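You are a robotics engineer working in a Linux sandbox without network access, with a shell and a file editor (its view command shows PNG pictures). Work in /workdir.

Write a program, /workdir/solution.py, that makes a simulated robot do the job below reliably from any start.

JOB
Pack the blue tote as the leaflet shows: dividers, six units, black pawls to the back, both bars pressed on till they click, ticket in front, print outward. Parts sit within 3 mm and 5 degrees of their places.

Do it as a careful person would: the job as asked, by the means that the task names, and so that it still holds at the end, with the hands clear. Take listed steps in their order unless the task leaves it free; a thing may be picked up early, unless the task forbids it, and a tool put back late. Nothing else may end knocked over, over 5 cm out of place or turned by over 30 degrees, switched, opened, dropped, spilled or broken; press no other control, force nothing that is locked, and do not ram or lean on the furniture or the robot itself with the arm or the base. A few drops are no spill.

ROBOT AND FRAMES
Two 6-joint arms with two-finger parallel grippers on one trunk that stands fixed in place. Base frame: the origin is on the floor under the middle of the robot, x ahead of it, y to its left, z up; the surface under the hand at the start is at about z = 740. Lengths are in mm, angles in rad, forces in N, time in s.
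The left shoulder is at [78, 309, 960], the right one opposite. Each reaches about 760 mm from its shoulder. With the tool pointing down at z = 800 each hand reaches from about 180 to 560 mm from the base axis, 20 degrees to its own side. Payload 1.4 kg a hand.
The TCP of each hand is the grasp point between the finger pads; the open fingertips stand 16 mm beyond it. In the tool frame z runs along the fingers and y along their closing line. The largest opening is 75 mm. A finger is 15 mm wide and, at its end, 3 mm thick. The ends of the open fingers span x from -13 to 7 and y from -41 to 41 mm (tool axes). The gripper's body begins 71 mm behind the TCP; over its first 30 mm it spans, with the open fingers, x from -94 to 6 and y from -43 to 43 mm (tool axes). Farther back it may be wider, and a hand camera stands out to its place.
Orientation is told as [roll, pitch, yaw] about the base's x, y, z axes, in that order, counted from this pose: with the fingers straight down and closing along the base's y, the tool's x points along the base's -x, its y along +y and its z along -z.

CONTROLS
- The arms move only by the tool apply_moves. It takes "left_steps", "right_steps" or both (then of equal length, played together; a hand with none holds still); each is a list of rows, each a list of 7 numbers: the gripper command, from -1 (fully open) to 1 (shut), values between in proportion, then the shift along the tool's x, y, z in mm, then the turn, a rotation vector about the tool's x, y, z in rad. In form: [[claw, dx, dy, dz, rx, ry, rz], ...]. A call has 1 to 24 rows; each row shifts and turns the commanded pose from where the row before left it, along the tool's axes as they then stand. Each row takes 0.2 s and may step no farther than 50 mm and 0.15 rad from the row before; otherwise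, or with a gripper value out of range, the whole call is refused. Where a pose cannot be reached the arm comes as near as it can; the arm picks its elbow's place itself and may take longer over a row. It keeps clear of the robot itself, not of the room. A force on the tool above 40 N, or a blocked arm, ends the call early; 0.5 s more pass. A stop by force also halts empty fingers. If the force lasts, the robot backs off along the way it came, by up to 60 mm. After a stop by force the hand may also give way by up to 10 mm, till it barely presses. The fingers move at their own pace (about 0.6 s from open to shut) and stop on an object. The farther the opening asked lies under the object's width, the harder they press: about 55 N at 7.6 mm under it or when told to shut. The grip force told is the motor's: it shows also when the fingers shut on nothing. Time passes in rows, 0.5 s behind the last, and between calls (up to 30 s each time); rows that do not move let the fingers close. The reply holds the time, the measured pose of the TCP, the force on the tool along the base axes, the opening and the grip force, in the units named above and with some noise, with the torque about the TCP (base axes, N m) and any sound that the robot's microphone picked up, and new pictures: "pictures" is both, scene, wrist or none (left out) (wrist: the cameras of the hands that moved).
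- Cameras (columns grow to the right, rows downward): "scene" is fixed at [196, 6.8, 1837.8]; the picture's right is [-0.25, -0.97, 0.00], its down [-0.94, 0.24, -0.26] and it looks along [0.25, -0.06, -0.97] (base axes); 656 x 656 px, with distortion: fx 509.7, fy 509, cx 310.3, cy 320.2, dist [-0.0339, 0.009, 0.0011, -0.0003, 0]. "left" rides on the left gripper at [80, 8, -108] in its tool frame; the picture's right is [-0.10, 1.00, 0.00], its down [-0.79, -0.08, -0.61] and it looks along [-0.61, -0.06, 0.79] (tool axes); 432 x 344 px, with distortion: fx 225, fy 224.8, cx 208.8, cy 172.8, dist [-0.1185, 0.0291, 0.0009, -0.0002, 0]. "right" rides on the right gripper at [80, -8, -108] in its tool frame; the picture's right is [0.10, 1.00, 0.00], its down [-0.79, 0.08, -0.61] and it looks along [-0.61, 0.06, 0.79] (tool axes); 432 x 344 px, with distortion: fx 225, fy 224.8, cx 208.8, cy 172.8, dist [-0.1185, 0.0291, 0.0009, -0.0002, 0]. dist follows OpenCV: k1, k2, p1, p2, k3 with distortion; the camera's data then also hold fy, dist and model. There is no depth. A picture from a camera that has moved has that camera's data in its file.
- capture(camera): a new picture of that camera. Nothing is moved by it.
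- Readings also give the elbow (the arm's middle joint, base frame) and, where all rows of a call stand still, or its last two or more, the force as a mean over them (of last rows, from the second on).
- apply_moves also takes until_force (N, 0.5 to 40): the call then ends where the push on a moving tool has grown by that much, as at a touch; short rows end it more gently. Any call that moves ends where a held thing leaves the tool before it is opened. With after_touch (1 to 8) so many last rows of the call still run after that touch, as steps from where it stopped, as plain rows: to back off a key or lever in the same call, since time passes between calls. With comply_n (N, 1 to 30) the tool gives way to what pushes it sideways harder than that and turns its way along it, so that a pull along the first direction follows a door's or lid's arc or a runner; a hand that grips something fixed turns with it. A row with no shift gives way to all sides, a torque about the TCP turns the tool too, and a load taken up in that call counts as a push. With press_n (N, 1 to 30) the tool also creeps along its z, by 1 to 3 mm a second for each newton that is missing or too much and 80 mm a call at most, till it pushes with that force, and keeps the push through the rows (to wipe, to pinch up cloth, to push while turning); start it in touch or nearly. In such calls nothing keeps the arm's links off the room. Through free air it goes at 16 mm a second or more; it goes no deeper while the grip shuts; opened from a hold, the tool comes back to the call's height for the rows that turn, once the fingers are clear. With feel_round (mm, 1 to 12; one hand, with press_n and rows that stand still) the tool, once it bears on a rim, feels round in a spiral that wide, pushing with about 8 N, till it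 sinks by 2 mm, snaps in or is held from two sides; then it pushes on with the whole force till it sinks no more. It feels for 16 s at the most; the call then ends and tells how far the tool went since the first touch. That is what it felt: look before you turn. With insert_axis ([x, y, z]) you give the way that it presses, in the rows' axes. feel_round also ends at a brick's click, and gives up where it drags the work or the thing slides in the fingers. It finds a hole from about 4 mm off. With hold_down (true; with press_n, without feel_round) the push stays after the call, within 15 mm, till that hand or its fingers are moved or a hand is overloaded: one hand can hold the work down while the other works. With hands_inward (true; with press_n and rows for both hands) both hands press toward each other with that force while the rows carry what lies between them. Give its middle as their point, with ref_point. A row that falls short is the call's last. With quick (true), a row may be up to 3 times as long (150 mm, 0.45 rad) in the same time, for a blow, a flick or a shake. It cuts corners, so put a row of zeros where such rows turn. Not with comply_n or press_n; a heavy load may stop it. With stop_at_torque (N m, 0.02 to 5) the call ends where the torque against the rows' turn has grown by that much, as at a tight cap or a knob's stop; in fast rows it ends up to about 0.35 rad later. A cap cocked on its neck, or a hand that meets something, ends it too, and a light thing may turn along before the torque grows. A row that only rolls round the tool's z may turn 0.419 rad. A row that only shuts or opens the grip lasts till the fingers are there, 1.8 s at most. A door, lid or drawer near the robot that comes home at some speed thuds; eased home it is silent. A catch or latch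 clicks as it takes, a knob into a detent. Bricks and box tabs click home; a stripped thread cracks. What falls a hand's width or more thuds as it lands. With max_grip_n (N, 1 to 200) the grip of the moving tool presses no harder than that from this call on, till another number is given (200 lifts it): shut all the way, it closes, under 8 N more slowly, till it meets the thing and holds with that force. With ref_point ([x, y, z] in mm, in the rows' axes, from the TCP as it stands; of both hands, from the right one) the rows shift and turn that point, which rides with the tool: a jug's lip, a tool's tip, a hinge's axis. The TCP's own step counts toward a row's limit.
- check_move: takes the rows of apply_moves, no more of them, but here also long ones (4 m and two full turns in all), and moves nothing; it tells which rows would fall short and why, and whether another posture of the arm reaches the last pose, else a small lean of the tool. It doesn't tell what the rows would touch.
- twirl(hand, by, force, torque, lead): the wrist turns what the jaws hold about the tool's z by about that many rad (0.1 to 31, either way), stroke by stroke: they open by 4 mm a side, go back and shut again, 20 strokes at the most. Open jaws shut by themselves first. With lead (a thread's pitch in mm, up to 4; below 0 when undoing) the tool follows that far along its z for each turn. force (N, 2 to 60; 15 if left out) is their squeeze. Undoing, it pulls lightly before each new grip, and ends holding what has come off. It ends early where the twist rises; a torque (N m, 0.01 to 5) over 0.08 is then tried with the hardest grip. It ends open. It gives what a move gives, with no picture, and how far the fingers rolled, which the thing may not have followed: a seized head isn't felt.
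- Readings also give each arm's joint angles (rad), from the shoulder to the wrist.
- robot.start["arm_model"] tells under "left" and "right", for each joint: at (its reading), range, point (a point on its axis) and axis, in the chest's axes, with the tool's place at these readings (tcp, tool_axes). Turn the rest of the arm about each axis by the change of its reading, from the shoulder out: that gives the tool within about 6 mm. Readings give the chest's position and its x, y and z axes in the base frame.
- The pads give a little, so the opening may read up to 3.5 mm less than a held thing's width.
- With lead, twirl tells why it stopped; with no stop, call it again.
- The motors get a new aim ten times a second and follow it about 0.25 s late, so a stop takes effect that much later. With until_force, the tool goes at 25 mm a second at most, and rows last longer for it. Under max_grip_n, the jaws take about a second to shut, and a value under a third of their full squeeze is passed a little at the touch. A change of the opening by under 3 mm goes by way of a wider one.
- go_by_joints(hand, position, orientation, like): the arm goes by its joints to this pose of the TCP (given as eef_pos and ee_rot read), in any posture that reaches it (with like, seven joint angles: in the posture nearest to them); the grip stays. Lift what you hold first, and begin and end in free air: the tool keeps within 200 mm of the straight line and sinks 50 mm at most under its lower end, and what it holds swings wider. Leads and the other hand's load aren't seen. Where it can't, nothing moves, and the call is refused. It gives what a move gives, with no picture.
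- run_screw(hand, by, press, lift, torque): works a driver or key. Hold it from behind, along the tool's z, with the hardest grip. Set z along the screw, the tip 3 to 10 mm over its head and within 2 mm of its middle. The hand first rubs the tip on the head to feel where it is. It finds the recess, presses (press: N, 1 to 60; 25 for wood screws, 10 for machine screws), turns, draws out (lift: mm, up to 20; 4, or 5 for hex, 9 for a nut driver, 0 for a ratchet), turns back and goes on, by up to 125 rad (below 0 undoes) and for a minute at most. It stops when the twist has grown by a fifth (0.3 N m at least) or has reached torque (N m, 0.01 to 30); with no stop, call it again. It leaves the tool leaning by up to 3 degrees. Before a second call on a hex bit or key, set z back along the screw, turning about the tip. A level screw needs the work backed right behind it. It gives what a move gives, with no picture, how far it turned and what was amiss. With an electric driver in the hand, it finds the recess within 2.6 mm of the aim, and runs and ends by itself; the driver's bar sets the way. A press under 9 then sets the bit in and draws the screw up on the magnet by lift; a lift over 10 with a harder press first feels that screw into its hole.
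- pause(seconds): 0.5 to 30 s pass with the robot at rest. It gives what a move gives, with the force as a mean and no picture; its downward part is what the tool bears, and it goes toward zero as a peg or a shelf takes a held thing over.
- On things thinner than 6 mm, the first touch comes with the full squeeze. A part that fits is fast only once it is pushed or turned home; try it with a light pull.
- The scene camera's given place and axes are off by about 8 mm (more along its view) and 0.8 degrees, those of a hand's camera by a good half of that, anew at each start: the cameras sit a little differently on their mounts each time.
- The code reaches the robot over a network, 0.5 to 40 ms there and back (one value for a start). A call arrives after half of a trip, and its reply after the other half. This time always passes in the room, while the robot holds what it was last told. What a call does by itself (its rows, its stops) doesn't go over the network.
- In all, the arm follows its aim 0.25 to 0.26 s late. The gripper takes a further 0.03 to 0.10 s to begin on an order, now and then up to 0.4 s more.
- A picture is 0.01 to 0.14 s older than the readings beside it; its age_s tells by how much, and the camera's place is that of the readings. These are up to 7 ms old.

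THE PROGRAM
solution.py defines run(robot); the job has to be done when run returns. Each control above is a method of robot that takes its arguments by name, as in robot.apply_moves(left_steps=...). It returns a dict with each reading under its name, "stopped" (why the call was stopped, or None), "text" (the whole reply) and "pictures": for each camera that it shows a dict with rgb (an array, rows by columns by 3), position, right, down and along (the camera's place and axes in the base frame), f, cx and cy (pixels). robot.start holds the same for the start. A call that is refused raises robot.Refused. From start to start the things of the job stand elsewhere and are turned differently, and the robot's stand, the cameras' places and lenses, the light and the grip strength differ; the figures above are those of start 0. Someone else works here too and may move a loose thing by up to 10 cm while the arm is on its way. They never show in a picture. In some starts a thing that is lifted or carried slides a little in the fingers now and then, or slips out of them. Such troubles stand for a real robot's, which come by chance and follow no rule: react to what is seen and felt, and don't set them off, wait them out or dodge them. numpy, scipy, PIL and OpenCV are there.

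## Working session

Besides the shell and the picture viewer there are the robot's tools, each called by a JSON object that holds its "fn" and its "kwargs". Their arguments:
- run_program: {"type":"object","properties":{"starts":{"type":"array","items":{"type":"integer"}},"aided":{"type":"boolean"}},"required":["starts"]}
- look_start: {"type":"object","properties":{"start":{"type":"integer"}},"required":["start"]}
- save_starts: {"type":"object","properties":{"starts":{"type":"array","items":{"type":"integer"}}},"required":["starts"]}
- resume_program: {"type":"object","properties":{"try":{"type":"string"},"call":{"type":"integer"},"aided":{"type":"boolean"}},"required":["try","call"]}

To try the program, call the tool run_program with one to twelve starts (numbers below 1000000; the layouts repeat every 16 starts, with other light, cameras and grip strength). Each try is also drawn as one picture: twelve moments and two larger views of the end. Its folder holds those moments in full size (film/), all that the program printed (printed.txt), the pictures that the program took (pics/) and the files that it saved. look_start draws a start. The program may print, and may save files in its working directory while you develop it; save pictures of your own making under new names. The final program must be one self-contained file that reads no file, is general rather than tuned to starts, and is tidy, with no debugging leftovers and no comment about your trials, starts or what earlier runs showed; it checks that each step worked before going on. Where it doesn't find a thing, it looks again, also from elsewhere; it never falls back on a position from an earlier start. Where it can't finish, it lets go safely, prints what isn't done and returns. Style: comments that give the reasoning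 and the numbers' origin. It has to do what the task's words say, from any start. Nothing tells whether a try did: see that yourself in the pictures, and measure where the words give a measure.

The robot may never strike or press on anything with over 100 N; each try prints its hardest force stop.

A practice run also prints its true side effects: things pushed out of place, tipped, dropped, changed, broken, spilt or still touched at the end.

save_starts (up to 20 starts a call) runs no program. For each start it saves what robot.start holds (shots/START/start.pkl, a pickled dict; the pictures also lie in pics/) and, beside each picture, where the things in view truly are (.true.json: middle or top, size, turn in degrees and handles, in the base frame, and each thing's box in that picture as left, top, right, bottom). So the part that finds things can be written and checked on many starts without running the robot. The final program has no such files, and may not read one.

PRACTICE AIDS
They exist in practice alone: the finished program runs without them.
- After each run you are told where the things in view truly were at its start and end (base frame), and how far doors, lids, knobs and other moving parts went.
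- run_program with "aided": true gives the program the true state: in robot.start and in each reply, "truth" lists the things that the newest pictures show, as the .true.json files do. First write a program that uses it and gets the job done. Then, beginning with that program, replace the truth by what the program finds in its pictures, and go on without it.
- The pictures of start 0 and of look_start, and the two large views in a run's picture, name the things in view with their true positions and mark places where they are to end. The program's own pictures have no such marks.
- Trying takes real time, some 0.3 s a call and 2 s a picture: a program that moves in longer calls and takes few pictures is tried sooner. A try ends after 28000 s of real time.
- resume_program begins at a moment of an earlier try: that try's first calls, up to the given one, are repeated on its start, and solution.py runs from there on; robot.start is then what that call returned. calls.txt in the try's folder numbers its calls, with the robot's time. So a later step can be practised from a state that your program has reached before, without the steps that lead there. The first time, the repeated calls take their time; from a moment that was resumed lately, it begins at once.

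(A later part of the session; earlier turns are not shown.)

```bash
cd /workdir; grep -h "] X" runs/030_start*/log.txt | cut -d']' -f2- | cut -c3-230
```

```text
 l 0 -6:-2.0/-4.5(+2.1,+2.0) -9:-6.7/-7.9(+1.0,+1.4) -12:-11.2/-11.5(-0.2,+0.5) -15:-14.1/-13.7(-0.5,+0.0) -18:-17.1/-16.2(-1.4,-0.4) -21:-17.8/-16.9(-1.0,-0.2) seen [ -1.    0.1 -15.9  -0.6   0.1 -15.3] [(452, 15, 772, -90, 0)]
 l 3.5 -6:-5.2/-7.6(-1.8,+2.4) -9:-5.8/-8.0(-1.6,+2.6) -12:-6.6/-9.1(-2.2,+2.3) -15:-14.1/-14.8(-2.5,+1.8) -18:-14.3/-14.7(-3.1,+1.3) -21:-16.8/-16.7(-3.3,+1.2) seen [ -1.1   3.  -15.6  -2.4   3.  -15.2] [(450, 13, 772, -89, 0)]
 l -3.5 -6:-2.5/-5.1(+5.3,+2.3) -9:-3.4/-6.2(+6.4,+3.4) -12:-11.4/-12.2(+4.8,+1.8) -15:-12.2/-12.8(+4.4,+1.5) -18:-15.3/-15.2(+4.2,+1.5) -21:-16.2/-16.0(+4.1,+1.7) seen [  5.8   3.2 -14.5   4.6   3.2 -15.1] [(449, 11, 772, -89, 
 l 2.5 -6:-5.0/-6.0(-0.5,+1.5) -9:-6.0/-6.9(-0.6,+1.7) -12:-11.4/-11.2(-1.2,+1.0) -15:-12.7/-12.4(-1.3,+1.3) -18:-18.1/-16.7(-1.8,+0.6) -21:-19.1/-17.5(-1.7,+0.7) seen [ -1.   -0.3 -18.4  -0.8  -0.2 -16.9] [(448, 11, 772, -89, 0
 l -2.5 -6:-1.9/-4.2(+4.4,+2.4) -9:-2.3/-4.6(+4.3,+2.4) -12:-2.9/-4.9(+4.0,+2.3) -15:-2.9/-5.2(+4.0,+2.6) -18:-3.1/-5.7(+4.0,+2.9) -21:-3.7/-7.1(+4.3,+4.3) seen [ 3.9  4.2 -0.5  4.5  4.2 -5.6] [(448, 11, 772, -89, 0)]
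 l 1.7 -6:-4.5/-6.9(-0.1,+1.8) -9:-5.0/-7.2(-0.2,+1.9) -12:-8.8/-10.3(-0.8,+1.3) -15:-13.3/-13.8(-1.4,+0.8) -18:-16.4/-16.4(-1.7,+0.6) -21:-20.5/-19.7(-2.2,+0.2) seen [ -1.   -0.9 -20.1  -0.8  -0.9 -18.9] [(446, 11, 772, -89, 0)
 l -1.7 -6:-1.8/-4.5(+3.4,+2.1) -9:-2.4/-5.4(+3.2,+2.3) -12:-2.4/-5.4(+3.5,+2.5) -15:-2.8/-5.7(+3.6,+2.9) -18:-3.2/-6.6(+4.7,+4.3) -21:-3.3/-7.2(+4.6,+4.6) seen [ 4.8  4.4 -0.8  5.1  4.5 -5.8] [(446, 11, 772, -89, 0)]
 l 1 -6:-5.0/-7.2(+0.6,+2.0) -9:-7.1/-8.8(-0.2,+2.4) -12:-6.0/-8.1(+0.5,+2.9) -15:-15.9/-15.4(-1.6,+1.1) -18:-16.3/-15.6(-1.5,+1.2) -21:-18.7/-17.7(-1.9,+1.3) seen [ -1.    0.4 -17.5  -0.7   0.4 -16.6] [(445, 11, 772, -89, 0)]
 l -1 -6:-2.4/-4.1(+3.0,+1.9) -9:-2.7/-4.3(+2.7,+1.9) -12:-3.2/-4.8(+2.7,+2.2) -15:-3.4/-5.7(+3.3,+2.8) -18:-4.0/-6.3(+3.6,+3.5) -21:-4.5/-7.2(+3.7,+4.4) seen [ 3.7  4.5 -0.8  4.3  4.6 -6. ] [(445, 11, 772, -89, 0)]
 s 0 -6:-2.9/-5.7(+1.3,+1.7) -9:-9.8/-11.1(-0.1,+0.3) -12:-10.0/-11.3(-0.1,+0.5) -15:-13.4/-13.5(-0.8,-0.3) -18:-15.3/-14.7(-0.9,-1.0) -21:-19.1/-17.7(-0.9,-1.2) seen [ -1.4  -0.8 -18.1  -1.4  -0.8 -17. ] [(445, 11, 772, -89, 0)
 s 3.5 -6:-1.4/-5.8(+6.3,+3.5) -9:-1.5/-5.9(+6.4,+3.7) -12:-2.2/-6.2(+6.4,+3.5) -15:-2.4/-5.9(+6.4,+3.6) -18:-2.7/-5.7(+6.7,+3.6) -21:-8.6/-9.3(+6.0,+2.1) seen [ 2.7  6.5 -6.8  2.7  6.1 -8.6] [(445, 11, 772, -89, 0)]
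 s -3.5 -6:-4.2/-8.0(-1.5,+2.2) -9:-4.6/-8.3(-1.4,+2.0) -12:-8.9/-11.4(-1.4,+1.4) -15:-11.8/-14.1(-1.5,+1.5) -18:-12.2/-14.5(-1.3,+1.7) -21:-17.1/-18.0(-1.8,+0.9) seen [  2.7  -0.7 -16.3   2.7  -1.4 -17.8] [(443, 10, 772, -90, 0
 s 2.5 -6:-1.9/-6.8(+4.7,+3.0) -9:-2.1/-7.0(+4.9,+3.1) -12:-2.5/-7.4(+5.1,+3.3) -15:-2.6/-7.6(+5.3,+3.8) -18:-3.0/-7.8(+5.4,+3.8) -21:-3.3/-7.7(+5.5,+4.0) seen [ 4.5  6.  -1.2  4.5  5.3 -7. ] [(443, 10, 772, -90, 0)]
 s -2.5 -6:-3.0/-7.3(-0.3,+2.8) -9:-4.9/-8.8(-0.2,+2.5) -12:-11.3/-14.1(-0.3,+2.5) -15:-15.6/-17.7(-0.5,+2.3) -18:-15.8/-17.9(-0.5,+2.2) -21:-16.2/-18.0(-0.5,+2.1) seen [  3.3   0.1 -14.7   3.4  -0.8 -19.1] [(442, 10, 772, -90, 
 s 1.7 -6:-1.7/-4.6(+3.1,+2.6) -9:-1.8/-4.7(+3.2,+2.8) -12:-2.0/-5.4(+3.8,+3.9) -15:-2.4/-5.8(+4.0,+4.0) -18:-2.8/-6.2(+4.4,+4.1) -21:-3.1/-6.1(+4.2,+4.1) seen [ 4.3  3.9 -1.2  4.3  3.9 -4.5] [(443, 10, 772, -90, 0)]
 s -1.7 -6:-3.2/-7.1(-0.5,+1.4) -9:-8.3/-10.8(-1.1,+0.1) -12:-11.4/-12.9(-1.4,-0.8) -15:-14.3/-14.7(-1.8,-1.5) -18:-17.5/-16.8(-2.0,-2.4) -21:-20.7/-19.5(-2.0,-2.4) seen [ -2.3  -1.2 -19.5  -2.3  -0.8 -20.1] [(442, 10, 772, -90,
 s 1 -6:-1.5/-5.1(+2.7,+2.5) -9:-1.5/-5.3(+2.7,+2.7) -12:-2.0/-5.9(+2.7,+2.7) -15:-2.3/-5.9(+2.7,+2.8) -18:-2.3/-6.6(+4.0,+4.3) -21:-2.7/-6.5(+4.1,+4.4) seen [ 4.5  4.5 -1.   4.5  3.9 -5. ] [(442, 10, 772, -90, 0)]
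 s -1 -6:-2.8/-6.6(+0.1,+2.0) -9:-6.9/-9.3(-0.5,+0.8) -12:-9.7/-11.6(-0.9,+0.1) -15:-13.7/-14.1(-1.4,-0.8) -18:-16.9/-16.5(-1.6,-1.7) -21:-19.5/-18.2(-1.7,-2.0) seen [ -2.4  -1.  -18.3  -2.4  -0.5 -18.4] [(442, 9, 772, -90, 0)]
 l 0 -6:-2.4/-3.7(+2.8,+1.1) -9:-2.4/-4.1(+2.8,+1.3) -12:-2.9/-4.4(+3.0,+1.7) -15:-3.0/-5.7(+3.0,+2.8) -18:-3.5/-7.7(+1.9,+4.4) -21:-3.4/-9.7(+1.7,+6.3) seen [ 2.6  4.6 -1.1  3.1  4.8 -9.3] [(452, -34, 772, -90, 0)]
 l 3.5 -6:-4.7/-4.7(-1.2,+1.4) -9:-7.7/-7.3(-0.7,+1.4) -12:-8.7/-8.2(-0.8,+1.5) -15:-12.9/-12.3(-0.9,+1.6) -18:-16.0/-14.9(-0.8,+1.4) -21:-17.2/-16.2(-0.9,+1.6) seen [ -0.6   2.6 -16.4  -1.    2.6 -15.4] [(452, -34, 772, -90, 0)
 l -3.5 -6:-1.4/-4.9(+6.2,+2.1) -9:-7.2/-10.4(+5.4,+1.9) -12:-7.7/-10.5(+5.5,+1.9) -15:-12.6/-14.9(+5.3,+2.0) -18:-14.0/-16.3(+5.2,+1.9) -21:-14.1/-16.4(+5.2,+1.8) seen [  6.3   3.3 -13.9   5.5   3.3 -16. ] [(452, -35, 772, -90,
 l 2.5 -6:-7.0/-7.9(-0.9,+1.4) -9:-7.2/-8.1(-0.7,+1.6) -12:-11.9/-12.0(-1.0,+1.4) -15:-12.4/-12.5(-1.2,+1.3) -18:-19.5/-18.9(-1.4,+1.2) -21:-20.8/-19.9(-1.2,+1.2) seen [ -0.8   1.  -21.7  -0.5   1.  -19.8] [(451, -35, 772, -90, 
 l -2.5 -6:-1.7/-4.1(+5.0,+2.7) -9:-1.8/-4.2(+5.0,+2.6) -12:-2.0/-4.7(+5.1,+3.0) -15:-2.2/-5.7(+4.8,+4.0) -18:-2.6/-8.2(+3.8,+5.2) -21:-2.8/-9.8(+3.3,+5.6) seen [  4.4   4.4  -1.1   4.    4.6 -10.2] [(451, -35, 772, -90, 0)]
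 l 1.7 -6:-7.2/-8.2(-0.5,+1.4) -9:-9.0/-9.7(-0.7,+1.2) -12:-10.6/-11.1(-1.0,+1.0) -15:-17.0/-16.5(-1.2,+0.7) -18:-17.4/-16.9(-1.3,+0.6) -21:-18.9/-18.0(-1.2,+0.5) seen [ -0.5   0.5 -18.5  -0.6   0.5 -17.8] [(451, -35, 772, -90, 
 l -1.7 -6:-1.6/-3.2(+3.3,+1.1) -9:-1.7/-4.4(+3.6,+2.3) -12:-1.7/-5.9(+3.1,+3.9) -15:-2.1/-7.2(+2.8,+4.4) -18:-2.4/-10.4(+2.8,+6.1) -21:-2.8/-13.0(+1.8,+6.8) seen [  3.3   4.8  -1.    2.8   5.2 -13.3] [(451, -34, 772, -90, 0)]
 l 1 -6:-2.0/-3.5(+1.7,+1.6) -9:-7.3/-7.8(+0.2,+0.8) -12:-10.2/-10.0(-0.6,+0.3) -15:-15.1/-14.2(-0.9,-0.2) -18:-15.5/-14.6(-0.7,-0.1) -21:-21.3/-19.6(-0.8,-0.3) seen [ -0.5   0.3 -20.9  -0.4   0.3 -19.7] [(451, -34, 772, -90, 0)
 l -1 -6:-1.7/-4.3(+3.5,+2.2) -9:-1.9/-4.5(+3.5,+2.2) -12:-1.7/-4.8(+3.1,+2.7) -15:-2.2/-6.0(+3.3,+3.7) -18:-2.6/-8.0(+2.4,+4.9) -21:-3.0/-9.8(+2.4,+4.9) seen [ 3.7  4.  -1.3  2.8  4.2 -9.7] [(451, -34, 772, -90, 0)]
 s 0 -6:-8.5/-8.0(+0.5,+0.4) -9:-8.9/-8.1(+0.6,+0.2) -12:-10.4/-9.1(+0.0,-0.1) -15:-12.7/-10.7(-0.5,-0.1) -18:-20.6/-15.8(-0.7,-2.4) -21:-22.2/-17.0(-0.4,-3.1) seen [ -2.9  -0.3 -22.4  -2.9   0.1 -16.7] [(451, -34, 772, -90, 0)]
 s 3.5 -6:-0.6/-2.9(+5.6,+3.4) -9:-0.7/-3.0(+5.4,+3.7) -12:-0.8/-3.1(+5.5,+3.8) -15:-1.2/-3.5(+5.2,+3.9) -18:-1.3/-3.0(+5.0,+4.0) -21:-1.5/-2.8(+5.1,+4.1) seen [ 3.8  5.1 -0.6  3.8  5.5 -2.5] [(452, -34, 772, -90, 0)]
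 s -3.5 -6:-2.7/-4.1(-2.3,+2.4) -9:-3.8/-5.4(-1.7,+2.9) -12:-11.1/-11.0(-1.9,+1.7) -15:-11.2/-11.1(-1.8,+1.6) -18:-14.0/-13.4(-1.3,+1.6) -21:-15.7/-14.7(-1.3,+1.6) seen [  2.4  -0.5 -15.2   2.4  -0.8 -14.9] [(452, -34, 772, -90,
 s 2.5 -6:-0.2/-2.8(+3.6,+3.2) -9:-0.4/-2.9(+3.6,+3.4) -12:-0.5/-3.0(+3.8,+3.3) -15:-0.8/-3.3(+4.0,+3.4) -18:-1.1/-3.2(+4.0,+3.4) -21:-1.1/-3.0(+3.9,+3.6) seen [ 3.6  4.6 -0.6  3.6  4.4 -2.9] [(452, -34, 772, -90, 0)]
 s -2.5 -6:-1.3/-6.8(-0.8,+3.0) -9:-1.7/-6.8(-0.9,+2.7) -12:-8.0/-12.0(-1.0,+2.6) -15:-9.5/-13.5(-0.8,+2.9) -18:-14.2/-17.2(-1.2,+2.9) -21:-14.3/-17.3(-1.4,+3.0) seen [  3.2  -0.5 -14.1   3.2  -0.6 -18.3] [(452, -34, 772, -90, 0
 s 1.7 -6:6.0/-1.8(+4.7,+5.8) -9:5.8/-1.9(+5.0,+5.7) -12:5.5/-2.2(+4.8,+6.1) -15:5.3/-2.4(+4.8,+6.3) -18:5.2/-2.7(+5.0,+6.6) -21:5.0/-3.3(+5.5,+6.9) seen [ 7.2  6.   5.8  7.5  5.9 -4.1] [(452, -34, 772, -90, 0)]
 s -1.7 -6:-3.3/-4.1(+0.0,+2.2) -9:-8.4/-7.9(-0.4,+1.7) -12:-10.1/-9.7(-0.7,+1.8) -15:-11.5/-10.7(-0.8,+1.6) -18:-15.1/-13.9(-0.6,+1.9) -21:-16.6/-15.0(-0.3,+2.0) seen [  2.2   0.1 -16.2   2.2  -0.  -15.5] [(452, -34, 772, -90, 
 s 1 -6:-0.5/-3.3(+2.8,+3.1) -9:-0.5/-3.4(+2.8,+3.3) -12:-0.5/-3.5(+2.9,+3.2) -15:-0.6/-3.6(+3.0,+3.1) -18:-0.9/-3.6(+2.7,+3.3) -21:-1.1/-3.8(+2.8,+3.8) seen [ 3.6  3.3 -0.7  3.6  3.2 -3.8] [(452, -34, 772, -90, 0)]
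 s -1 -6:5.8/1.2(+2.0,+5.4) -9:5.7/1.1(+2.1,+5.6) -12:5.6/1.0(+1.8,+6.4) -15:5.5/0.5(+2.0,+6.7) -18:5.0/0.1(+2.5,+6.8) -21:5.0/-0.5(+3.2,+8.5) seen [ 9.   3.9  5.8  9.1  3.5 -0.6] [(452, -34, 772, -90, 0)]
```

```bash
cd /workdir; for s in 40 45 47 50; do echo == $s; grep -B8 -A9 "TROUBLE the.*divider" runs/029_start$s/log.txt | grep -E "load|lowered|by \[ *-?0\. +-?0\. +[3-9]|tote:.*doubt [0-9][0-9]|tote:.*doubt [4-9]" | cut -c1-130; done
```

```text
== 40
[168 311s]   lowered False 30.0 [ 1.4  0.8 37.9  1.4  1.  36.5] F [-2.2 -1.6  1.4]
[170 311s]   load True [ 3.1 45.8 42.5] r[ 0.3 -0.8 -0.2] inhand [-2.4 -0.1 -1.8 -0.  -0.6  0.1]
[171 315s]   move right by [ 0.   0.  43.9] err [-2.1 -2.2 -0.7] r[-0.4  0.5 -0. ] F [ 0.1  0.2 -0.3] 
[175 318s]   load True [ 0.  44.1 85.8] r[-0.1 -0.5 -0.1] inhand [-1.2 -0.2 -2.2 -0.1 -0.5  0.1]
[196 351s]   lowered False -5 [0.1 0.1 1.8 0.1 0.2 2. ] F [0.3 2.2 4. ]
[198 351s]   load True [ 1.1 44.1  6.5] r[-0.3 -0.9  0. ] inhand [-1.6 -0.2 -1.7 -0.  -0.7  0.1]
[199 356s]   move right by [ 0.   0.  80.2] err [1.  1.6 0.2] r[ 0.3 -0.3  0.1] F [-2.1 -1.8 -1.4] 
[205 362s]   load True [ 5.1 49.8 93. ] r[ 1.  -0.8  0.3] inhand [-2.  -0.2 -1.4 -0.  -0.5  0.2]
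[228 398s]   lowered False 30.0 [ 1.7  0.6 38.7  1.7  0.9 37.2] F [-1.4 -1.4  0.5]
[230 398s]   load True [ 2.2 45.5 42.4] r[ 0.3 -0.8 -0.2] inhand [-1.4 -0.2 -1.9  0.  -0.5  0.2]
[231 402s]   move right by [ 0.   0.  43.9] err [-1.2 -0.7  2.9] r[ 0.  0. -0.] F [-1.2 -2.2  0.4] 
[235 405s]   load True [ 1.8 48.  90.8] r[ 0.7 -0.5 -0.1] inhand [-0.8 -0.3 -2.2 -0.   0.1  0.2]
[292 488s]   lowered True -5 [0.5 0.1 2.2 0.5 0.1 1.5] F [-0.8  0.5  2.3]
[294 488s]   load True [  1.1 -44.9   8. ] r[ 0.2 -1.2  0. ] inhand [-0.6 -0.1 -3.  -0.  -0.3  0. ]
[295 493s]   move right by [ 0.   0.  79.1] err [-1.5 -1.4 -0.8] r[-0.4  0.4  0.2] F [ 1.8  2.2 -0.3] 
[301 499s]   load True [ -1.4 -48.2  80.1] r[-0.8  0.4 -0.3] inhand [-0.7 -0.1 -0.6  0.  -0.2  0.1]
== 45
[132 271s]   lowered True -5 [ 2.1 -1.2  2.1  2.1 -1.1 -0.4] F [-2.3  1.8  3.2]
[134 271s]   load True [ 1.4 43.6  7.3] r[-0.4 -0.6  0. ] inhand [8.  0.1 4.5 0.1 9.8 0.1]
[135 275s]   move left by [ 0.   0.  78.8] err [-1.2  0.5 -1.4] r[ 0.1  0.1 -0. ] F [ 0.6  1.  -1.7] 
[139 279s]   load True [ 0.  44.4 83.2] r[-0.2  0.1  0.1] inhand [ 9.6  0.1  6.1  0.1 10.4  0. ]
== 47
[76 169s]   lowered False -5 [ 1.7  2.3 34.6  1.7  2.3 31.9] F [1.  0.1 2.7]
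[78 169s]   load True [ 1.6  3.1 39.5] r[ 0.7 -0.8 90.3] inhand [-0.3 -0.1 -1.6 -0.1 -0.6 -0.1]
[79 172s]   move right by [ 0.   0.  47.4] err [ -8.1  -6.6 -17.9] r[-2.2  2.7 -0.1] F [-4.8 -3.6 -6.3] 
[80 175s]   move right by [ 0.  0. 50.] err [-1.9 -3.2 14.8] r[ 1.  -2.2 -0.2] F [-10.7  -6.4  -3.9] 
[86 181s] see#46 False tote:0.26 doubt 4.4 [ 0. -0. -0.] r[-0. -0.  0.]
[86 181s] see#47 False tote:0.30 doubt 4.8 [-0. -0.  0.] r[ 0. -0.  0.]
[86 181s] see#48 True tote:0.83 doubt 21.9 [-21.8 -16.5   3. ] r[ 0.6 -1.6  1. ]
[151 279s]   lowered False 30.0 [ 1.3  1.1 37.9  1.3  1.1 36.9] F [-0.4 -0.6 -0.1]
[153 279s]   load True [ 3.  45.4 42.3] r[ 0.4 -0.5 -0.1] inhand [-0.2 -0.2 -2.4 -0.1 -0.2 -0. ]
[154 282s]   move right by [ 0.   0.  43.6] err [-2.  -2.9  4.1] r[-0.1  0.   0. ] F [ 0.  -0.8 -1.3] 
[160 288s]   load True [-1.5 45.3 84.2] r[-0.3  0.4  0.1] inhand [ 0.4 -0.2 -1.5 -0.1 -0.1 -0. ]
== 50
[145 297s]   lowered False 30.0 [ 2.   1.4 37.5  2.   1.5 35.6] F [-0.4 -0.7  0.8]
[147 297s]   load True [ 3.5 45.2 41.9] r[ 0.3 -0.8 -0.2] inhand [-1.5 -0.1 -2.  -0.1 -0.  -0. ]
[148 300s]   move right by [ 0.   0.  44.5] err [-3.8 -3.3 -1. ] r[-0.9  1.  -0. ] F [ 2.   1.6 -0.6] 
[152 304s]   load True [ 0.2 42.1 84.4] r[-0.6  0.1 -0.4] inhand [-1.3 -0.2 -1.4 -0.1 -0.1 -0. ]
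```

```bash
cd /workdir && ls src dev bak && wc -l src/*.py && cat src/h_job.py
```

```text
bak:
clean_028.py
src_a
src_b
src_c
src_d
src_e

dev:
C0.pkl
S0.pkl
S1.pkl
S7.pkl
an.pkl
an0.py
an1.py
an2.py
an3.py
an4.py
an5.py
an6.py
arr.py
bench.py
cal0.py
cal1.py
cal2.py
cal7.py
cmd.py
cmd2.py
crop.py
data.py
e1.py
e2.py
e3.py
e4.py
e5.py
e6.py
e7.py
e8.py
e9.py
ed.py
esterr.py
exp_head.py
fing0.py
fit.py
fr.pkl
fr0.py
fr1.py
fr2.py
fr3.py
fr4.py
fr5.py
fr6.py
fr7.py
free.pkl
free.py
full.py
g0.py
g1.py
g2.py
g3.py
k0.py
kin.py
kin_body.py
leaf.pkl
leaf.py
leafA.pkl
lib.py
log_head.py
mk.sh
mont.py
ortho.py
ov.py
ovs.py
pic.py
plan0.py
plan1.py
plan2.py
r1.py
rack0.py
rack1.py
rp.py
scene0.py
sfm.py
snap.py
snap_a.pkl
strokes.py
sub.py
t.py
t1.py
t2.py
t3.py
t4.py
t5.py
tk.py
tote0.py
tote1.py
tote2.py
tq.py
tr.py
unit0.py
unit1.py
vis0.py
x1.py
x2.py
x3.py
x4.py

src:
a_geom.py
b_shapes.py
c_vision.py
d_arm.py
e_bench.py
e_parts.py
f_find.py
g_hands.py
h_job.py
   209 src/a_geom.py
   297 src/b_shapes.py
   329 src/c_vision.py
   336 src/d_arm.py
   148 src/e_bench.py
   102 src/e_parts.py
   170 src/f_find.py
   270 src/g_hands.py
   251 src/h_job.py
  2112 total


# ----------------------------------------------------------------------------
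# The job
# ----------------------------------------------------------------------------

HALF_TURN = flat(0, 0, 0, np.pi)

# A strip's places in the tote's frame, as the leaflet shows them, and the way there: the
# height at which it is about to meet its guides, the hover over that, how far it then goes
# in short strokes, and the side from which the other hand watches.
Seat = collections.namedtuple("Seat", "places entry hover gentle watch_yaw")


def either_way(frame):
    return [frame, frame @ HALF_TURN]


# A divider's corners are cut off over 14 mm, and wedge in the tote if pushed beside the slots.
LONG_SEAT = Seat(either_way(flat(0, 0, FLOOR, np.pi / 2)), SLOT_TOP + 2, 10, 26, 40 * DEG)
SHORT_SEATS = [Seat(either_way(flat(0, y, FLOOR)), SLOT_TOP + 2, 10, 26, 75 * DEG) for y in (SLOT_Y, -SLOT_Y)]
BAR_SEATS = [Seat(either_way(flat(0, y, TOTE_RIM)), TOTE_RIM + PIN_LENGTH - 1, 7, 0, 80 * DEG)
             for y in (SOCKET_Y, -SOCKET_Y)]
TICKET_SEAT = Seat([flat(-107.7, 0, 14, np.pi / 2)], POCKET_TOP, 0, 0, 20 * DEG)
# The pocket leaves the ticket 1 mm of play, less than the arm can hit. So one corner is dipped
# into its open middle, laid against the tote's wall and slid into the pocket's side; these then
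# guide the other corner in. Each row has the first corner's place (the aims lie 3 to 4 mm
# inside the walls), then the ticket's tilt, and its slew, which decides what touches first.
TICKET_WAY = [(-113, 23, 78, 15, 0), (-112.5, 23, 46, 15, 1), (-103.5, 23, 46, 15, 1), (-104, 40, 46, 15, 1),
              (-104.5, 41, 45, 0, -1), (-105, 39, 38, 0, 0)]
SEATED = 3.8  # mm over its place: the cameras see a seated strip 1 to 2 mm high
# Cells that are hard to reach come first, while the others can still serve as stopovers.
CELLS = [flat(52.5 * x, 88.9 * y, FLOOR) for x, y in ((1, -1), (-1, -1), (1, 0), (1, 1), (-1, 0), (-1, 1))]
TUBE_IN_CELL = pose((3.8, 0, 0))  # a unit sits in the middle of its cell, its tube a little behind
# Where an insertion has failed, the next aims lie round the first (mm along and across).
AIM_OFFSETS = [(0, 0), (0, 0), (1.2, 0), (-1.2, 0), (0, 1.2), (0, -1.2)]
TRIES = 8


class Job(Hands):
    def __init__(self, robot):
        super().__init__(robot)
        self.packed = {}  # part: its place in the tote's frame
        self.spots = []  # places on the table where units have stood
        self.leg_ends = []  # where the unit in the hand is to be set down, try by try
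        self.steps = [("long divider", self.insert, [self.long], LONG_SEAT)]  # those still to do
        self.steps += [("short divider", self.insert, self.shorts, seat) for seat in SHORT_SEATS]
        self.steps += [("unit", self.put_unit, cell @ TUBE_IN_CELL) for cell in CELLS]
        self.steps += [("check of the units", self.inspect_units)]
        for seat in BAR_SEATS:
            self.steps += [("bar", self.insert, self.bars, seat), ("click of a bar", self.latch_bar, seat.places[0])]
        self.steps += [("ticket", self.insert, [self.ticket], TICKET_SEAT)]

    def holder(self, part):
        return part.carrier if isinstance(part.carrier, Arm) else None

    def persist(self, step, *arguments):
        """Repeat a step until it says that it is done."""
        trouble = Trouble("a part does not stay in its place")
        for attempt in range(TRIES):
            try:
                if step(attempt, *arguments):
                    return
            except Trouble as error:
                trouble = error
                self.recover(error)
        raise trouble

    def recover(self, error):
        for arm in self.arms.values():
            if not arm.held and arm.asked_opening == 0:
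                arm.set_opening(arm.opening + 12)
            if self.clearance(arm, arm.joints) < 12:
                arm.move(raised(arm.tool, 50), 10, trust=0)
            if not arm.held and arm.asked_opening < OPEN:
                arm.set_opening(OPEN)
        self.find_lost()

    def fetch(self, parts, places):
        """Take up whichever of these parts goes best to one of the places; give that place."""
        frames = [self.tote.frame @ goal for goal in places]
        for part in parts:
            arm = self.holder(part)
            if arm:
                return arm, max(places, key=lambda goal: arm.margin(self.target(arm, goal)))
        options = []
        for arm, part in itertools.product(self.arms.values(), parts):
            here = self.rate(arm, part, part.frame)
            for goal, frame in zip(places, frames):
                costs = here + self.rate(arm, part, frame) if np.isfinite(here).any() else here
                options.append((costs.min(), arm, part, costs.argmin(), goal))
        cost, arm, part, grip, goal = min(options, key=lambda option: option[0])
        if cost == np.inf:
            raise Trouble(f"no grip takes the {part.name} to its place")
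        self.pick(arm, part, grip)
        return arm, goal

    def enter_straight(self, attempt, arm, goal, seat, cameras):
        entry = seat.entry - goal[2, 3]
        aim = goal @ pose((*AIM_OFFSETS[attempt % len(AIM_OFFSETS)], 0))
        self.approach(arm, raised(aim, entry), seat.hover, 1, cameras)
        if not seat.gentle or self.lower(arm, aim, entry - seat.gentle, 5, 0.8):
            self.lower(arm, aim, -5, 14, 1.4)

    def enter_by_corner(self, attempt, arm, goal, cameras):
        ways = [[pose((x, side * y, z), rot(np.multiply((-side * tilt, -1, -side * slew), DEG)) @ goal[:3, :3])
                 @ pose((-side * TICKET_SIZE / 2, 0, 0)) for x, y, z, tilt, slew in TICKET_WAY] for side in (1, -1)]
        room = [arm.margin(np.array([self.target(arm, frame) for frame in way])).min() for way in ways]
        way = ways[(np.argmax(room) + (attempt // 2) * (min(room) > 0.02)) % 2]
        cameras = self.arrive(arm, way[0], 0, cameras)
        arm.move(self.target(arm, way[1]), 10, trust=3.5)
        self.look_at_load(arm, cameras, 1.0)
        tools = [self.target(arm, frame) for frame in way[1:]]
        arm.follow([joints for start, end in zip(tools, tools[1:]) for joints in arm.line_path(end, 3, start)], trust=0)
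        if self.misfit(arm.held, goal)[:, 2].max() < POCKET_TOP - 6 - goal[2, 3]:
            self.lower(arm, goal, -5, 14, 1.4)

    def insert(self, attempt, parts, seat):
        """Thread one of these parts into its guides and let go; true if it then sits there."""
        arm, goal = self.fetch([part for part in parts if part not in self.packed], seat.places)
        part, entry = arm.held, seat.entry - goal[2, 3]
        tools = [self.target(arm, goal, height) for height in (0, entry, max(entry + 25, 55))]
        cameras = self.watch(arm, tools, place(self.tote.frame @ goal, (0, 0, entry)),
                             (seat.watch_yaw + (0, -15, 10)[attempt % 3] * DEG) * arm.side)
        self.heard = ""
        if part is self.ticket:
            self.enter_by_corner(attempt, arm, goal, cameras)
        else:
            self.enter_straight(attempt, arm, goal, seat, cameras)
        self.look_at_load(arm, cameras, 1.5)
        if self.misfit(part, goal)[:, 2].max() >= SEATED:
            self.back_out(arm, goal, entry + 25)
        self.release(arm, self.tote.frame @ goal, np.zeros(6), self.tote)
        views = [self.picture(camera) for camera in cameras]
        self.check_tote(views)
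        if not self.track(part, views, np.array([0.8, 0.8, 2, 0.02, 0.02, 0.005]), (1,), 0.55):
            part.lose()
            self.find_lost()
        return self.accept(part, goal, abs(self.misfit(part, goal)).max() < SEATED)

    def accept(self, part, goal, sits):
        if sits:
            self.packed[part] = goal
            part.put(part.frame, standing(0.5, 0.003), self.tote)
        return sits

    def latch_bar(self, attempt, goal):
        """Both pins snap together, at some 15 N; pressing on one end does nothing."""
        return self.snapped() or self.press(place(goal, (0, 0, BAR_HEIGHT)), (8, 12, 16, 20, 24))

    def stopovers(self, unit):
        """Free places to turn a unit at, or to leave it for the other hand."""
        frames = [self.tote.frame @ cell @ turn @ TUBE_IN_CELL for cell in CELLS for turn in (np.eye(4), HALF_TURN)]
        frames += [flat(*spot, TABLE_Z, yaw) for spot in self.spots for yaw in np.arange(8) * 45 * DEG]
        outline = unit.shape.outline[unit.shape.outline[:, 2] < UNIT_BODY + 1][::4]
        return [frame for frame in frames if self.gap(place(frame, outline), [unit], 8) > 3.5]

    def next_leg(self, unit, goal, stopovers):
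        """The first leg of the cheapest way to goal: its cost in all, arm, grip and end.
        A leg costs as much as an awkward grip."""
        frames, arms = [goal, unit.frame, *stopovers], list(self.arms.values())
        rates = np.array([[self.rate(arm, unit, frame) for frame in frames] for arm in arms])
        legs = np.array([(rates + rates[:, [k]]).min((0, 2)) for k in range(len(frames))]) + 2.5
        remaining = np.r_[0, np.full(len(frames) - 1, np.inf)]
        for _ in range(2):
            remaining = np.minimum(remaining, (legs + remaining).min(1))
        end = (legs[1] + remaining).argmin()
        side, grip = np.unravel_index((rates[:, 1] + rates[:, end]).argmin(), rates[:, 1].shape)
        return legs[1, end] + remaining[end], arms[side], grip, frames[end]

    def put_unit(self, attempt, goal):
        """One leg on a unit's way to goal; true once it stands there."""
        loose = [unit for unit in self.units if unit not in self.packed]
        unit = next((unit for unit in loose if self.holder(unit)), None)
        if unit:  # its last landing failed: once more, then back to where it came from
            self.leg_ends = self.leg_ends[1:] or self.leg_ends
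        else:
            frame = self.tote.frame @ goal
            inside = [unit for unit in loose if np.linalg.norm((unit.frame - frame)[:2, 3]) < 30]
            plans = [(*self.next_leg(unit, frame, []), unit) for unit in inside or loose]
            if min(plan[0] for plan in plans) > 6.5:
                nearest = sorted(inside or loose, key=lambda unit: np.linalg.norm(unit.frame[:2, 3] - (300, frame[1, 3])))
                plans += [(*self.next_leg(unit, frame, self.stopovers(unit)), unit) for unit in nearest[:1]]
            cost, arm, grip, end, unit = min(plans, key=lambda plan: plan[0])
            # A rate over 1.9 means a hand that leans by 55 degrees on an all but straight arm.
            awkward = min(self.rate(hand, unit, unit.frame).min() for hand in self.arms.values()) > 1.9
            if awkward and abs(place(inv(self.tote.frame), unit.frame[:3, 3])[1]) > TOTE_Y and self.draw_nearer(unit):
                return False
            if cost == np.inf:
                raise Trouble("no grip takes a unit to its cell")
            self.leg_ends = [inv(self.tote.frame) @ frame for frame in (end, end, unit.frame)]
            self.pick(arm, unit, grip)
        arm, end = self.holder(unit), self.leg_ends[0]
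        self.approach(arm, end, 5, 3.5, [arm])
        if self.misfit(unit, end)[:, 2].max() > 7:
            unit.distrust_grip()
            self.back_out(arm, end, RISE)
        in_tote = abs(end[1, 3]) < TOTE_Y
        self.release(arm, self.tote.frame @ end, standing(1.5, 0.03), self.tote if in_tote else None)
        if not self.see([self.picture(arm)], [unit], [self.tote]):
            unit.lose()
            self.find_lost()
        return self.accept(unit, goal, self.unit_sits(unit, goal))

    def unit_sits(self, unit, goal, share=0.67):
        """Whether it is within this share of the 3 mm and 5 degrees that the task allows; the
        rest is left for the camera's error."""
        error = inv(self.tote.frame @ goal) @ unit.frame
        return max(np.linalg.norm(error[:2, 3]) / 3, np.linalg.norm(rotvec(error[:3, :3])) / (5 * DEG)) < share

    def inspect_units(self, attempt):
        """The hands have worked close beside them, so look at all once more before the bars go on."""
        views = self.close_views(place(self.tote.frame, (0, 0, UNIT_BODY)))
        for unit in self.units:
            goal = self.packed[unit]
            if self.track(unit, views, standing(1, 0.02), (1, 5), 0.5) and not self.unit_sits(unit, goal, 0.9):
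                del self.packed[unit]
                self.persist(self.put_unit, goal)
        return True

    def pack(self):
        self.survey()
        self.find_lost()
        self.spots = [unit.frame[:2, 3] for unit in self.units]
        while self.steps:
            self.persist(*self.steps[0][1:])
            self.steps.pop(0)

    def let_go(self):
        """Stand what the hands still hold where it came from, and get clear of everything."""
        for arm in self.arms.values():
            with contextlib.suppress(Trouble):
                if arm.held:
                    goal = inv(self.tote.frame) @ arm.held.taken_from
                    self.travel(arm, self.target(arm, goal, RISE))
                    self.lower(arm, goal, -2, 10, 1.4)
            with contextlib.suppress(Trouble):
                if arm.held:
                    self.release(arm, arm.held.frame, np.zeros(6), None)
                self.park(arm)


def run(robot):
    job = Job(robot)
    try:
        job.pack()
    except (Trouble, robot.Refused) as trouble:
        counts = collections.Counter(step[0] for step in job.steps)
        print(f"Not finished: {trouble}. Not done: {', '.join(f'{n} x {name}' for name, n in counts.items())}.")
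    finally:
        job.let_go()
```

```bash
cd /workdir && cat src/g_hands.py
```

```text
# ----------------------------------------------------------------------------
# Picking parts up and setting them down
# ----------------------------------------------------------------------------

RISE = 78.0  # mm: lifts a part from the tote's floor, or from the rack, clear of everything
EASY_REACH = 660.0  # mm out from a shoulder: a tube there is gripped with the elbow well bent


def raised(frame, height):
    return shifted(frame, height * UP)


class Relief:
    """A height map with 1 mm cells round a place: it tests many grips at once, each with
    its way down from above."""

    HALF = 300

    def __init__(self, centre, bodies):
        self.corner = centre[:2] - self.HALF
        self.heights = np.full((2 * self.HALF,) * 2, TABLE_Z, np.float32)
        solids = [place(frame, corners) for shape, frame in bodies for corners in shape.corners]
        for points in sorted(solids, key=lambda points: points[:, 2].max()):
            outline = cv2.convexHull(np.rint(points[:, :2] - self.corner).astype(np.int32))
            cv2.fillConvexPoly(self.heights, outline, points[:, 2].max())

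    def clears(self, tools, points, beside, above):
        """For each tool pose, whether its points keep these distances (mm)."""
        disc = cv2.getStructuringElement(cv2.MORPH_ELLIPSE, (2 * beside + 1,) * 2)
        placed = points @ tools[:, :3, :3].transpose(0, 2, 1) + tools[:, None, :3, 3]
        x, y = np.clip(placed[..., :2] - self.corner + 0.5, 0, 2 * self.HALF - 1).astype(int).T
        return (placed[..., 2].T > cv2.dilate(self.heights, disc)[y, x] + above).all(0)


class Hands(Survey):
    def rate(self, arm, part, frame):
        """Each grip's cost with the part at frame: low where the joints have room, infinite
        out of reach or where the hand does not fit. The fingers are better known than the
        camera, so they may pass closer."""
        tools = frame @ part.grips
        margin = np.minimum(arm.margin(tools), arm.margin(pose(RISE * UP) @ tools))
        good = margin > 0.02
        if good.any():
            others = [(thing.shape, thing.frame) for thing in self.located([part])]
            relief = Relief(frame[:3, 3], others + [(part.shape, frame)])
            good[good] = relief.clears(tools[good], arm.outline(part.opening, (1, -1)), 3, 2)
            good[good] = relief.clears(tools[good], arm.outline(0, (0,)), 8, 8)
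        return np.where(good, (part.costs + 0.2 / (abs(margin) + 0.05)) / 2, np.inf)

    def confirm(self, arm, part, shift):
        """Look whether a part that stands free is still where it was, give or take shift (mm).
        A divider is seen edge on from here, and shows only some of its edges."""
        part.unsettle(standing(shift, shift / 100))
        self.tote.unsettle(standing(0.5, 0.002))
        view = self.picture(arm)
        return self.see([view], [part], [self.tote, self.rack], 0.5) or (
            part.width < 6 and self.see([view], [part], accept=0.4))

    def pick(self, arm, part, index):
        grip = part.grip = part.grips[index]
        arm.set_opening(OPEN)
        self.travel(arm, raised(part.frame @ grip, RISE))
        seen = self.confirm(arm, part, 2.5) or part.just_found
        part.just_found = False
        if seen:
            arm.set_opening(part.opening)
            arm.move(raised(part.frame @ grip, 34))
            seen = self.confirm(arm, part, 0.7) or self.shares.get(part, 1) > 0.25
        if not seen:
            part.lose()
            raise Trouble(f"the {part.name} is not where it was")
        arm.move(arm.hovering(part.frame @ grip, 5), 8)
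        arm.aim(part.frame @ grip, TIP[None], 1.2)
        arm.land(part.frame @ grip, TIP[None], 0)
        arm.set_opening(0)
        part.take(arm)
        arm.check_grip()
        arm.move(raised(arm.tool, RISE), 12)

    def draws(self, unit):
        """Clear ways to slide a unit toward a shoulder: cost, arm, pinch, and the tool's shifts
        back from the pinch and along with the unit."""
        for arm, (pinch, cost), swerve in itertools.product(self.arms.values(), edge_pinches(), (0, 25, -25)):
            tool, home = unit.frame @ pinch, (shoulder(arm.side) - unit.frame[:3, 3]) * (1, 1, 0)
            draw = rot((0, 0, swerve * DEG)) @ unit_vectors(home) * max(np.linalg.norm(home) - EASY_REACH, 40)
            back = -40 * unit_vectors(tool[:3, 2] * (1, 1, 0))
            shifts = np.linspace(0, 1, 7)[:, None] * draw
            tools = [shifted(tool, shift) for shift in (*shifts, back, draw + back, back + RISE * UP)]
            margin = arm.margin(np.array(tools)).min()
            if margin > 0.03:
                points = [place(frame, arm.outline(PINCH_OPENING)) for frame in tools]
                points += [place(unit.frame, unit.shape.outline) + shift for shift in shifts[1:]]
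                # The table is to be passed closely, so the points are tested a little higher.
                room = self.gap(np.concatenate(points) + 12 * UP, [unit], 12)
                if room > 4:
                    yield cost + (swerve / 25) ** 2 + 0.1 / margin + 12 / room, arm, pinch, back, draw

    def draw_nearer(self, unit):
        """For a grip on the tube the camera hangs under the hand, and keeps it from lying flat.
        Rolled on its side, and with only the body's near edge to meet, the hand reaches a unit
        that stands 60 mm farther. The pinch is askew to the body, so it has to be light.
        False if there is no room for that."""
        way = min(self.draws(unit), key=lambda way: way[0], default=None)
        if way is None:
            return False
        _, arm, pinch, back, draw = way
        arm.set_opening(OPEN)
        self.travel(arm, shifted(unit.frame @ pinch, back + RISE * UP))
        if not self.confirm(arm, unit, 2.5) and not unit.just_found:
            unit.lose()
            raise Trouble("the unit is not where it was")
        arm.set_opening(PINCH_OPENING)
        arm.move(shifted(unit.frame @ pinch, back + 20 * UP), 12)
        self.confirm(arm, unit, 0.7)
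        tool = unit.frame @ pinch
        unit.lose()
        for shift in (back, back / 2):
            arm.move(shifted(tool, shift), 6)
        try:
            arm.move(tool, 5, trust=0)
            arm.set_opening(0, max_grip_n=10)
            if arm.opening > 8:
                arm.move(shifted(tool, draw + 2 * UP), 6, trust=0)
                unit.last_seen = shifted(unit.last_seen, draw)
        finally:
            arm.set_opening(PINCH_OPENING, max_grip_n=200)
            arm.move(shifted(arm.tool, back), 8, trust=0)
        arm.move(raised(arm.tool, RISE), 12)
        arm.set_opening(OPEN)
        self.find_lost()
        return True

    def watch(self, arm, tools, target, yaw):
        """Have the other hand's camera look at target from the side, clear of these tool poses."""
        watcher, postures = self.other(arm), [arm.joints_for(tool) for tool in tools]
        for distance in (230, 260, 300, 340, 380, 420):
            vantage = self.vantage(watcher, target, yaw, distance, 30 * DEG)
            if vantage is not None and all(
                    self.arm_gap(watcher, watcher.joints_for(vantage), joints) > 38 for joints in postures):
                self.travel(watcher, vantage)
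                return [watcher, arm]
        return [arm]

    def track(self, thing, views, sigmas, factors, accept=0.6):
        """Find a thing anew that may have moved by sigmas, or else by some factors of that.
        True if one of the views shows it, None if it is hidden from all."""
        for factor in factors:
            before, shares = self.belief.copy(), []
            thing.unsettle(factor * sigmas)
            for view in views:
                self.see([view], [thing], accept=accept)
                shares += self.shares.values()
            if not shares or max(shares) >= accept:
                return True if shares else None
            self.belief.restore(before)
        return False

    def check_tote(self, views):
        """The tote is light: a part that jams can drag it along. If it is missed again just after
        a search has found it, that is put down to the view."""
        missed = self.track(self.tote, views, standing(0.7, 0.003), (1, 6, 30), 0.55) is False
        self.tote_lost = missed and not self.tote_lost
        if self.tote_lost:
            raise Trouble("the tote is not where it was")

    def look_at_load(self, arm, cameras, slide):
        """The load may have slid by so many mm in the fingers, and turned by as many degrees.
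        Where it does not show, but the opening tells of it, it is taken to sit as before."""
        part, views = arm.held, [self.picture(camera) for camera in cameras]
        self.check_tote(views)
        sigmas = slide * np.array([1, 0.03, 1, 0.03 * DEG, DEG, DEG if part.round else 0.03 * DEG])
        found = self.track(part, views, sigmas, (1, 3))
        if found is False and part.width < 6:
            raise Trouble(f"the {part.name} is not seen in the hand")
        return found

    def target(self, arm, goal, height=0.0):
        """The tool's pose that has its load this high over goal, which is in the tote's frame."""
        return arm.tool_for(raised(self.tote.frame @ goal, height))

    def misfit(self, part, goal):
        """How far each of the part's tips is from its place, along the tote's axes."""
        return place(inv(self.tote.frame) @ part.frame, part.tips) - place(goal, part.tips)

    def arrive(self, arm, goal, height, cameras):
        """Carry the load to this height over goal, and see how it sits in the hand there.
        Gives the cameras to go on with."""
        self.travel(arm, self.target(arm, goal, height))
        if not self.look_at_load(arm, cameras, 3.0) and cameras == [arm]:
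            tools = [raised(arm.tool, rise) for rise in (-height, -height / 2, 0)]
            cameras = self.watch(arm, tools, arm.held.frame[:3, 3], 70 * DEG * arm.side)
            self.look_at_load(arm, cameras, 3.0)
        return cameras

    def approach(self, arm, goal, hover, beyond, cameras):
        """Land the load at goal from a hover so many mm over it."""
        part = arm.held
        height = max(25, TOTE_RIM + 20 - place(goal, part.tips)[0, 2])
        cameras = self.arrive(arm, goal, height, cameras)
        if height > hover + 20 and not self.lower(arm, goal, hover + 15, 20, 1.6):
            self.back_out(arm, goal, height)
        for _ in range(3):  # a nearly straight elbow wanders by chance, and spoils some landings
            arm.move(arm.hovering(self.target(arm, goal), hover), 10)
            self.look_at_load(arm, cameras, 1.0)
            arm.aim(self.target(arm, goal), part.keys(arm), 0.6)
            arm.land(self.target(arm, goal), part.keys(arm), beyond)
            if np.linalg.norm(self.misfit(part, goal)[:, :2], axis=1).max() < 1.7:
                return

    def lower(self, arm, goal, end, stroke, slack):
        """Bring the load down to end (mm over goal) in strokes, each begun within slack of the
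        line; false if it is stopped. The arm is so soft that a stroke against a stop leans on
        it with only 0.4 N per mm. Friction alone can swallow a short stroke, so a longer one
        has to confirm the stop."""
        stopped = False
        while True:
            misfit = self.misfit(arm.held, goal)
            if abs(misfit[:, :2]).max() > slack:
                arm.move(self.target(arm, goal, misfit[:, 2].mean()), trust=3.5)
            height = self.misfit(arm.held, goal)[:, 2].mean() - stroke - 3 * stopped
            height = end if height < end + stroke / 5 else height
            arm.move(self.target(arm, goal, height), max(4, stroke / 3), trust=3.5)
            short = self.misfit(arm.held, goal)[:, 2].mean() > height + 2.7 + 0.3 * stroke + 1.5 * stopped
            if (short and (stopped or stroke > 10)) or height == end:
                return not short
            stopped = short

    def back_out(self, arm, goal, height):
        """Give up this try, and draw the load straight up till it is that high over goal."""
        arm.move(raised(arm.tool, height - self.misfit(arm.held, goal)[:, 2].min()), 8, trust=0)
        raise Trouble(f"the {arm.held.name} does not go in")

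    def release(self, arm, frame, sigmas, carrier):
        """Let go of the load, which is then expected at frame, and rise clear of it."""
        part, arm.held = arm.held, None
        part.put(frame, sigmas, carrier)
        arm.set_opening(part.opening)
        arm.move(raised(arm.tool, 55), 12)
        arm.set_opening(OPEN)

    def press(self, point, forces):
        """Press on a point (tote's frame) with shut fingertips, harder step by step; true if
        something snapped. The hand that can stand most upright does it, as a leaning wrist
        gives way."""
        options = []
        for arm, yaw, lean in itertools.product(self.arms.values(), (-25, 0, 25), LEANS[LEANS >= 0]):
            tool = grip_at(*place(self.tote.frame, point), yaw * DEG, lean)
            margin = arm.margin(np.array([tool, raised(tool, 40)])).min()
            if margin > 0.05:
                options.append((lean + 0.06 / margin + abs(yaw) / 500, arm, inv(self.tote.frame) @ tool))
        _, arm, tool = min(options, key=lambda option: option[0])
        arm.set_opening(0)
        self.travel(arm, raised(self.tote.frame @ tool, 40))
        self.check_tote([self.picture(arm)])
        arm.move(arm.hovering(self.tote.frame @ tool, 7), 12)
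        arm.aim(self.tote.frame @ tool, TIP[None], 1.2)
        arm.land(self.tote.frame @ tool, TIP[None], 3)
        for force in forces:
            if not self.snapped():
                arm.push(place(arm.tool, TIP), force)
        arm.relax()
        arm.move(raised(arm.tool, 40), trust=0)
        arm.set_opening(OPEN)
        self.tote.unsettle(standing(2, 0.01))
        return self.snapped()

    def snapped(self):
        return "snap" in self.heard or "click" in self.heard
```

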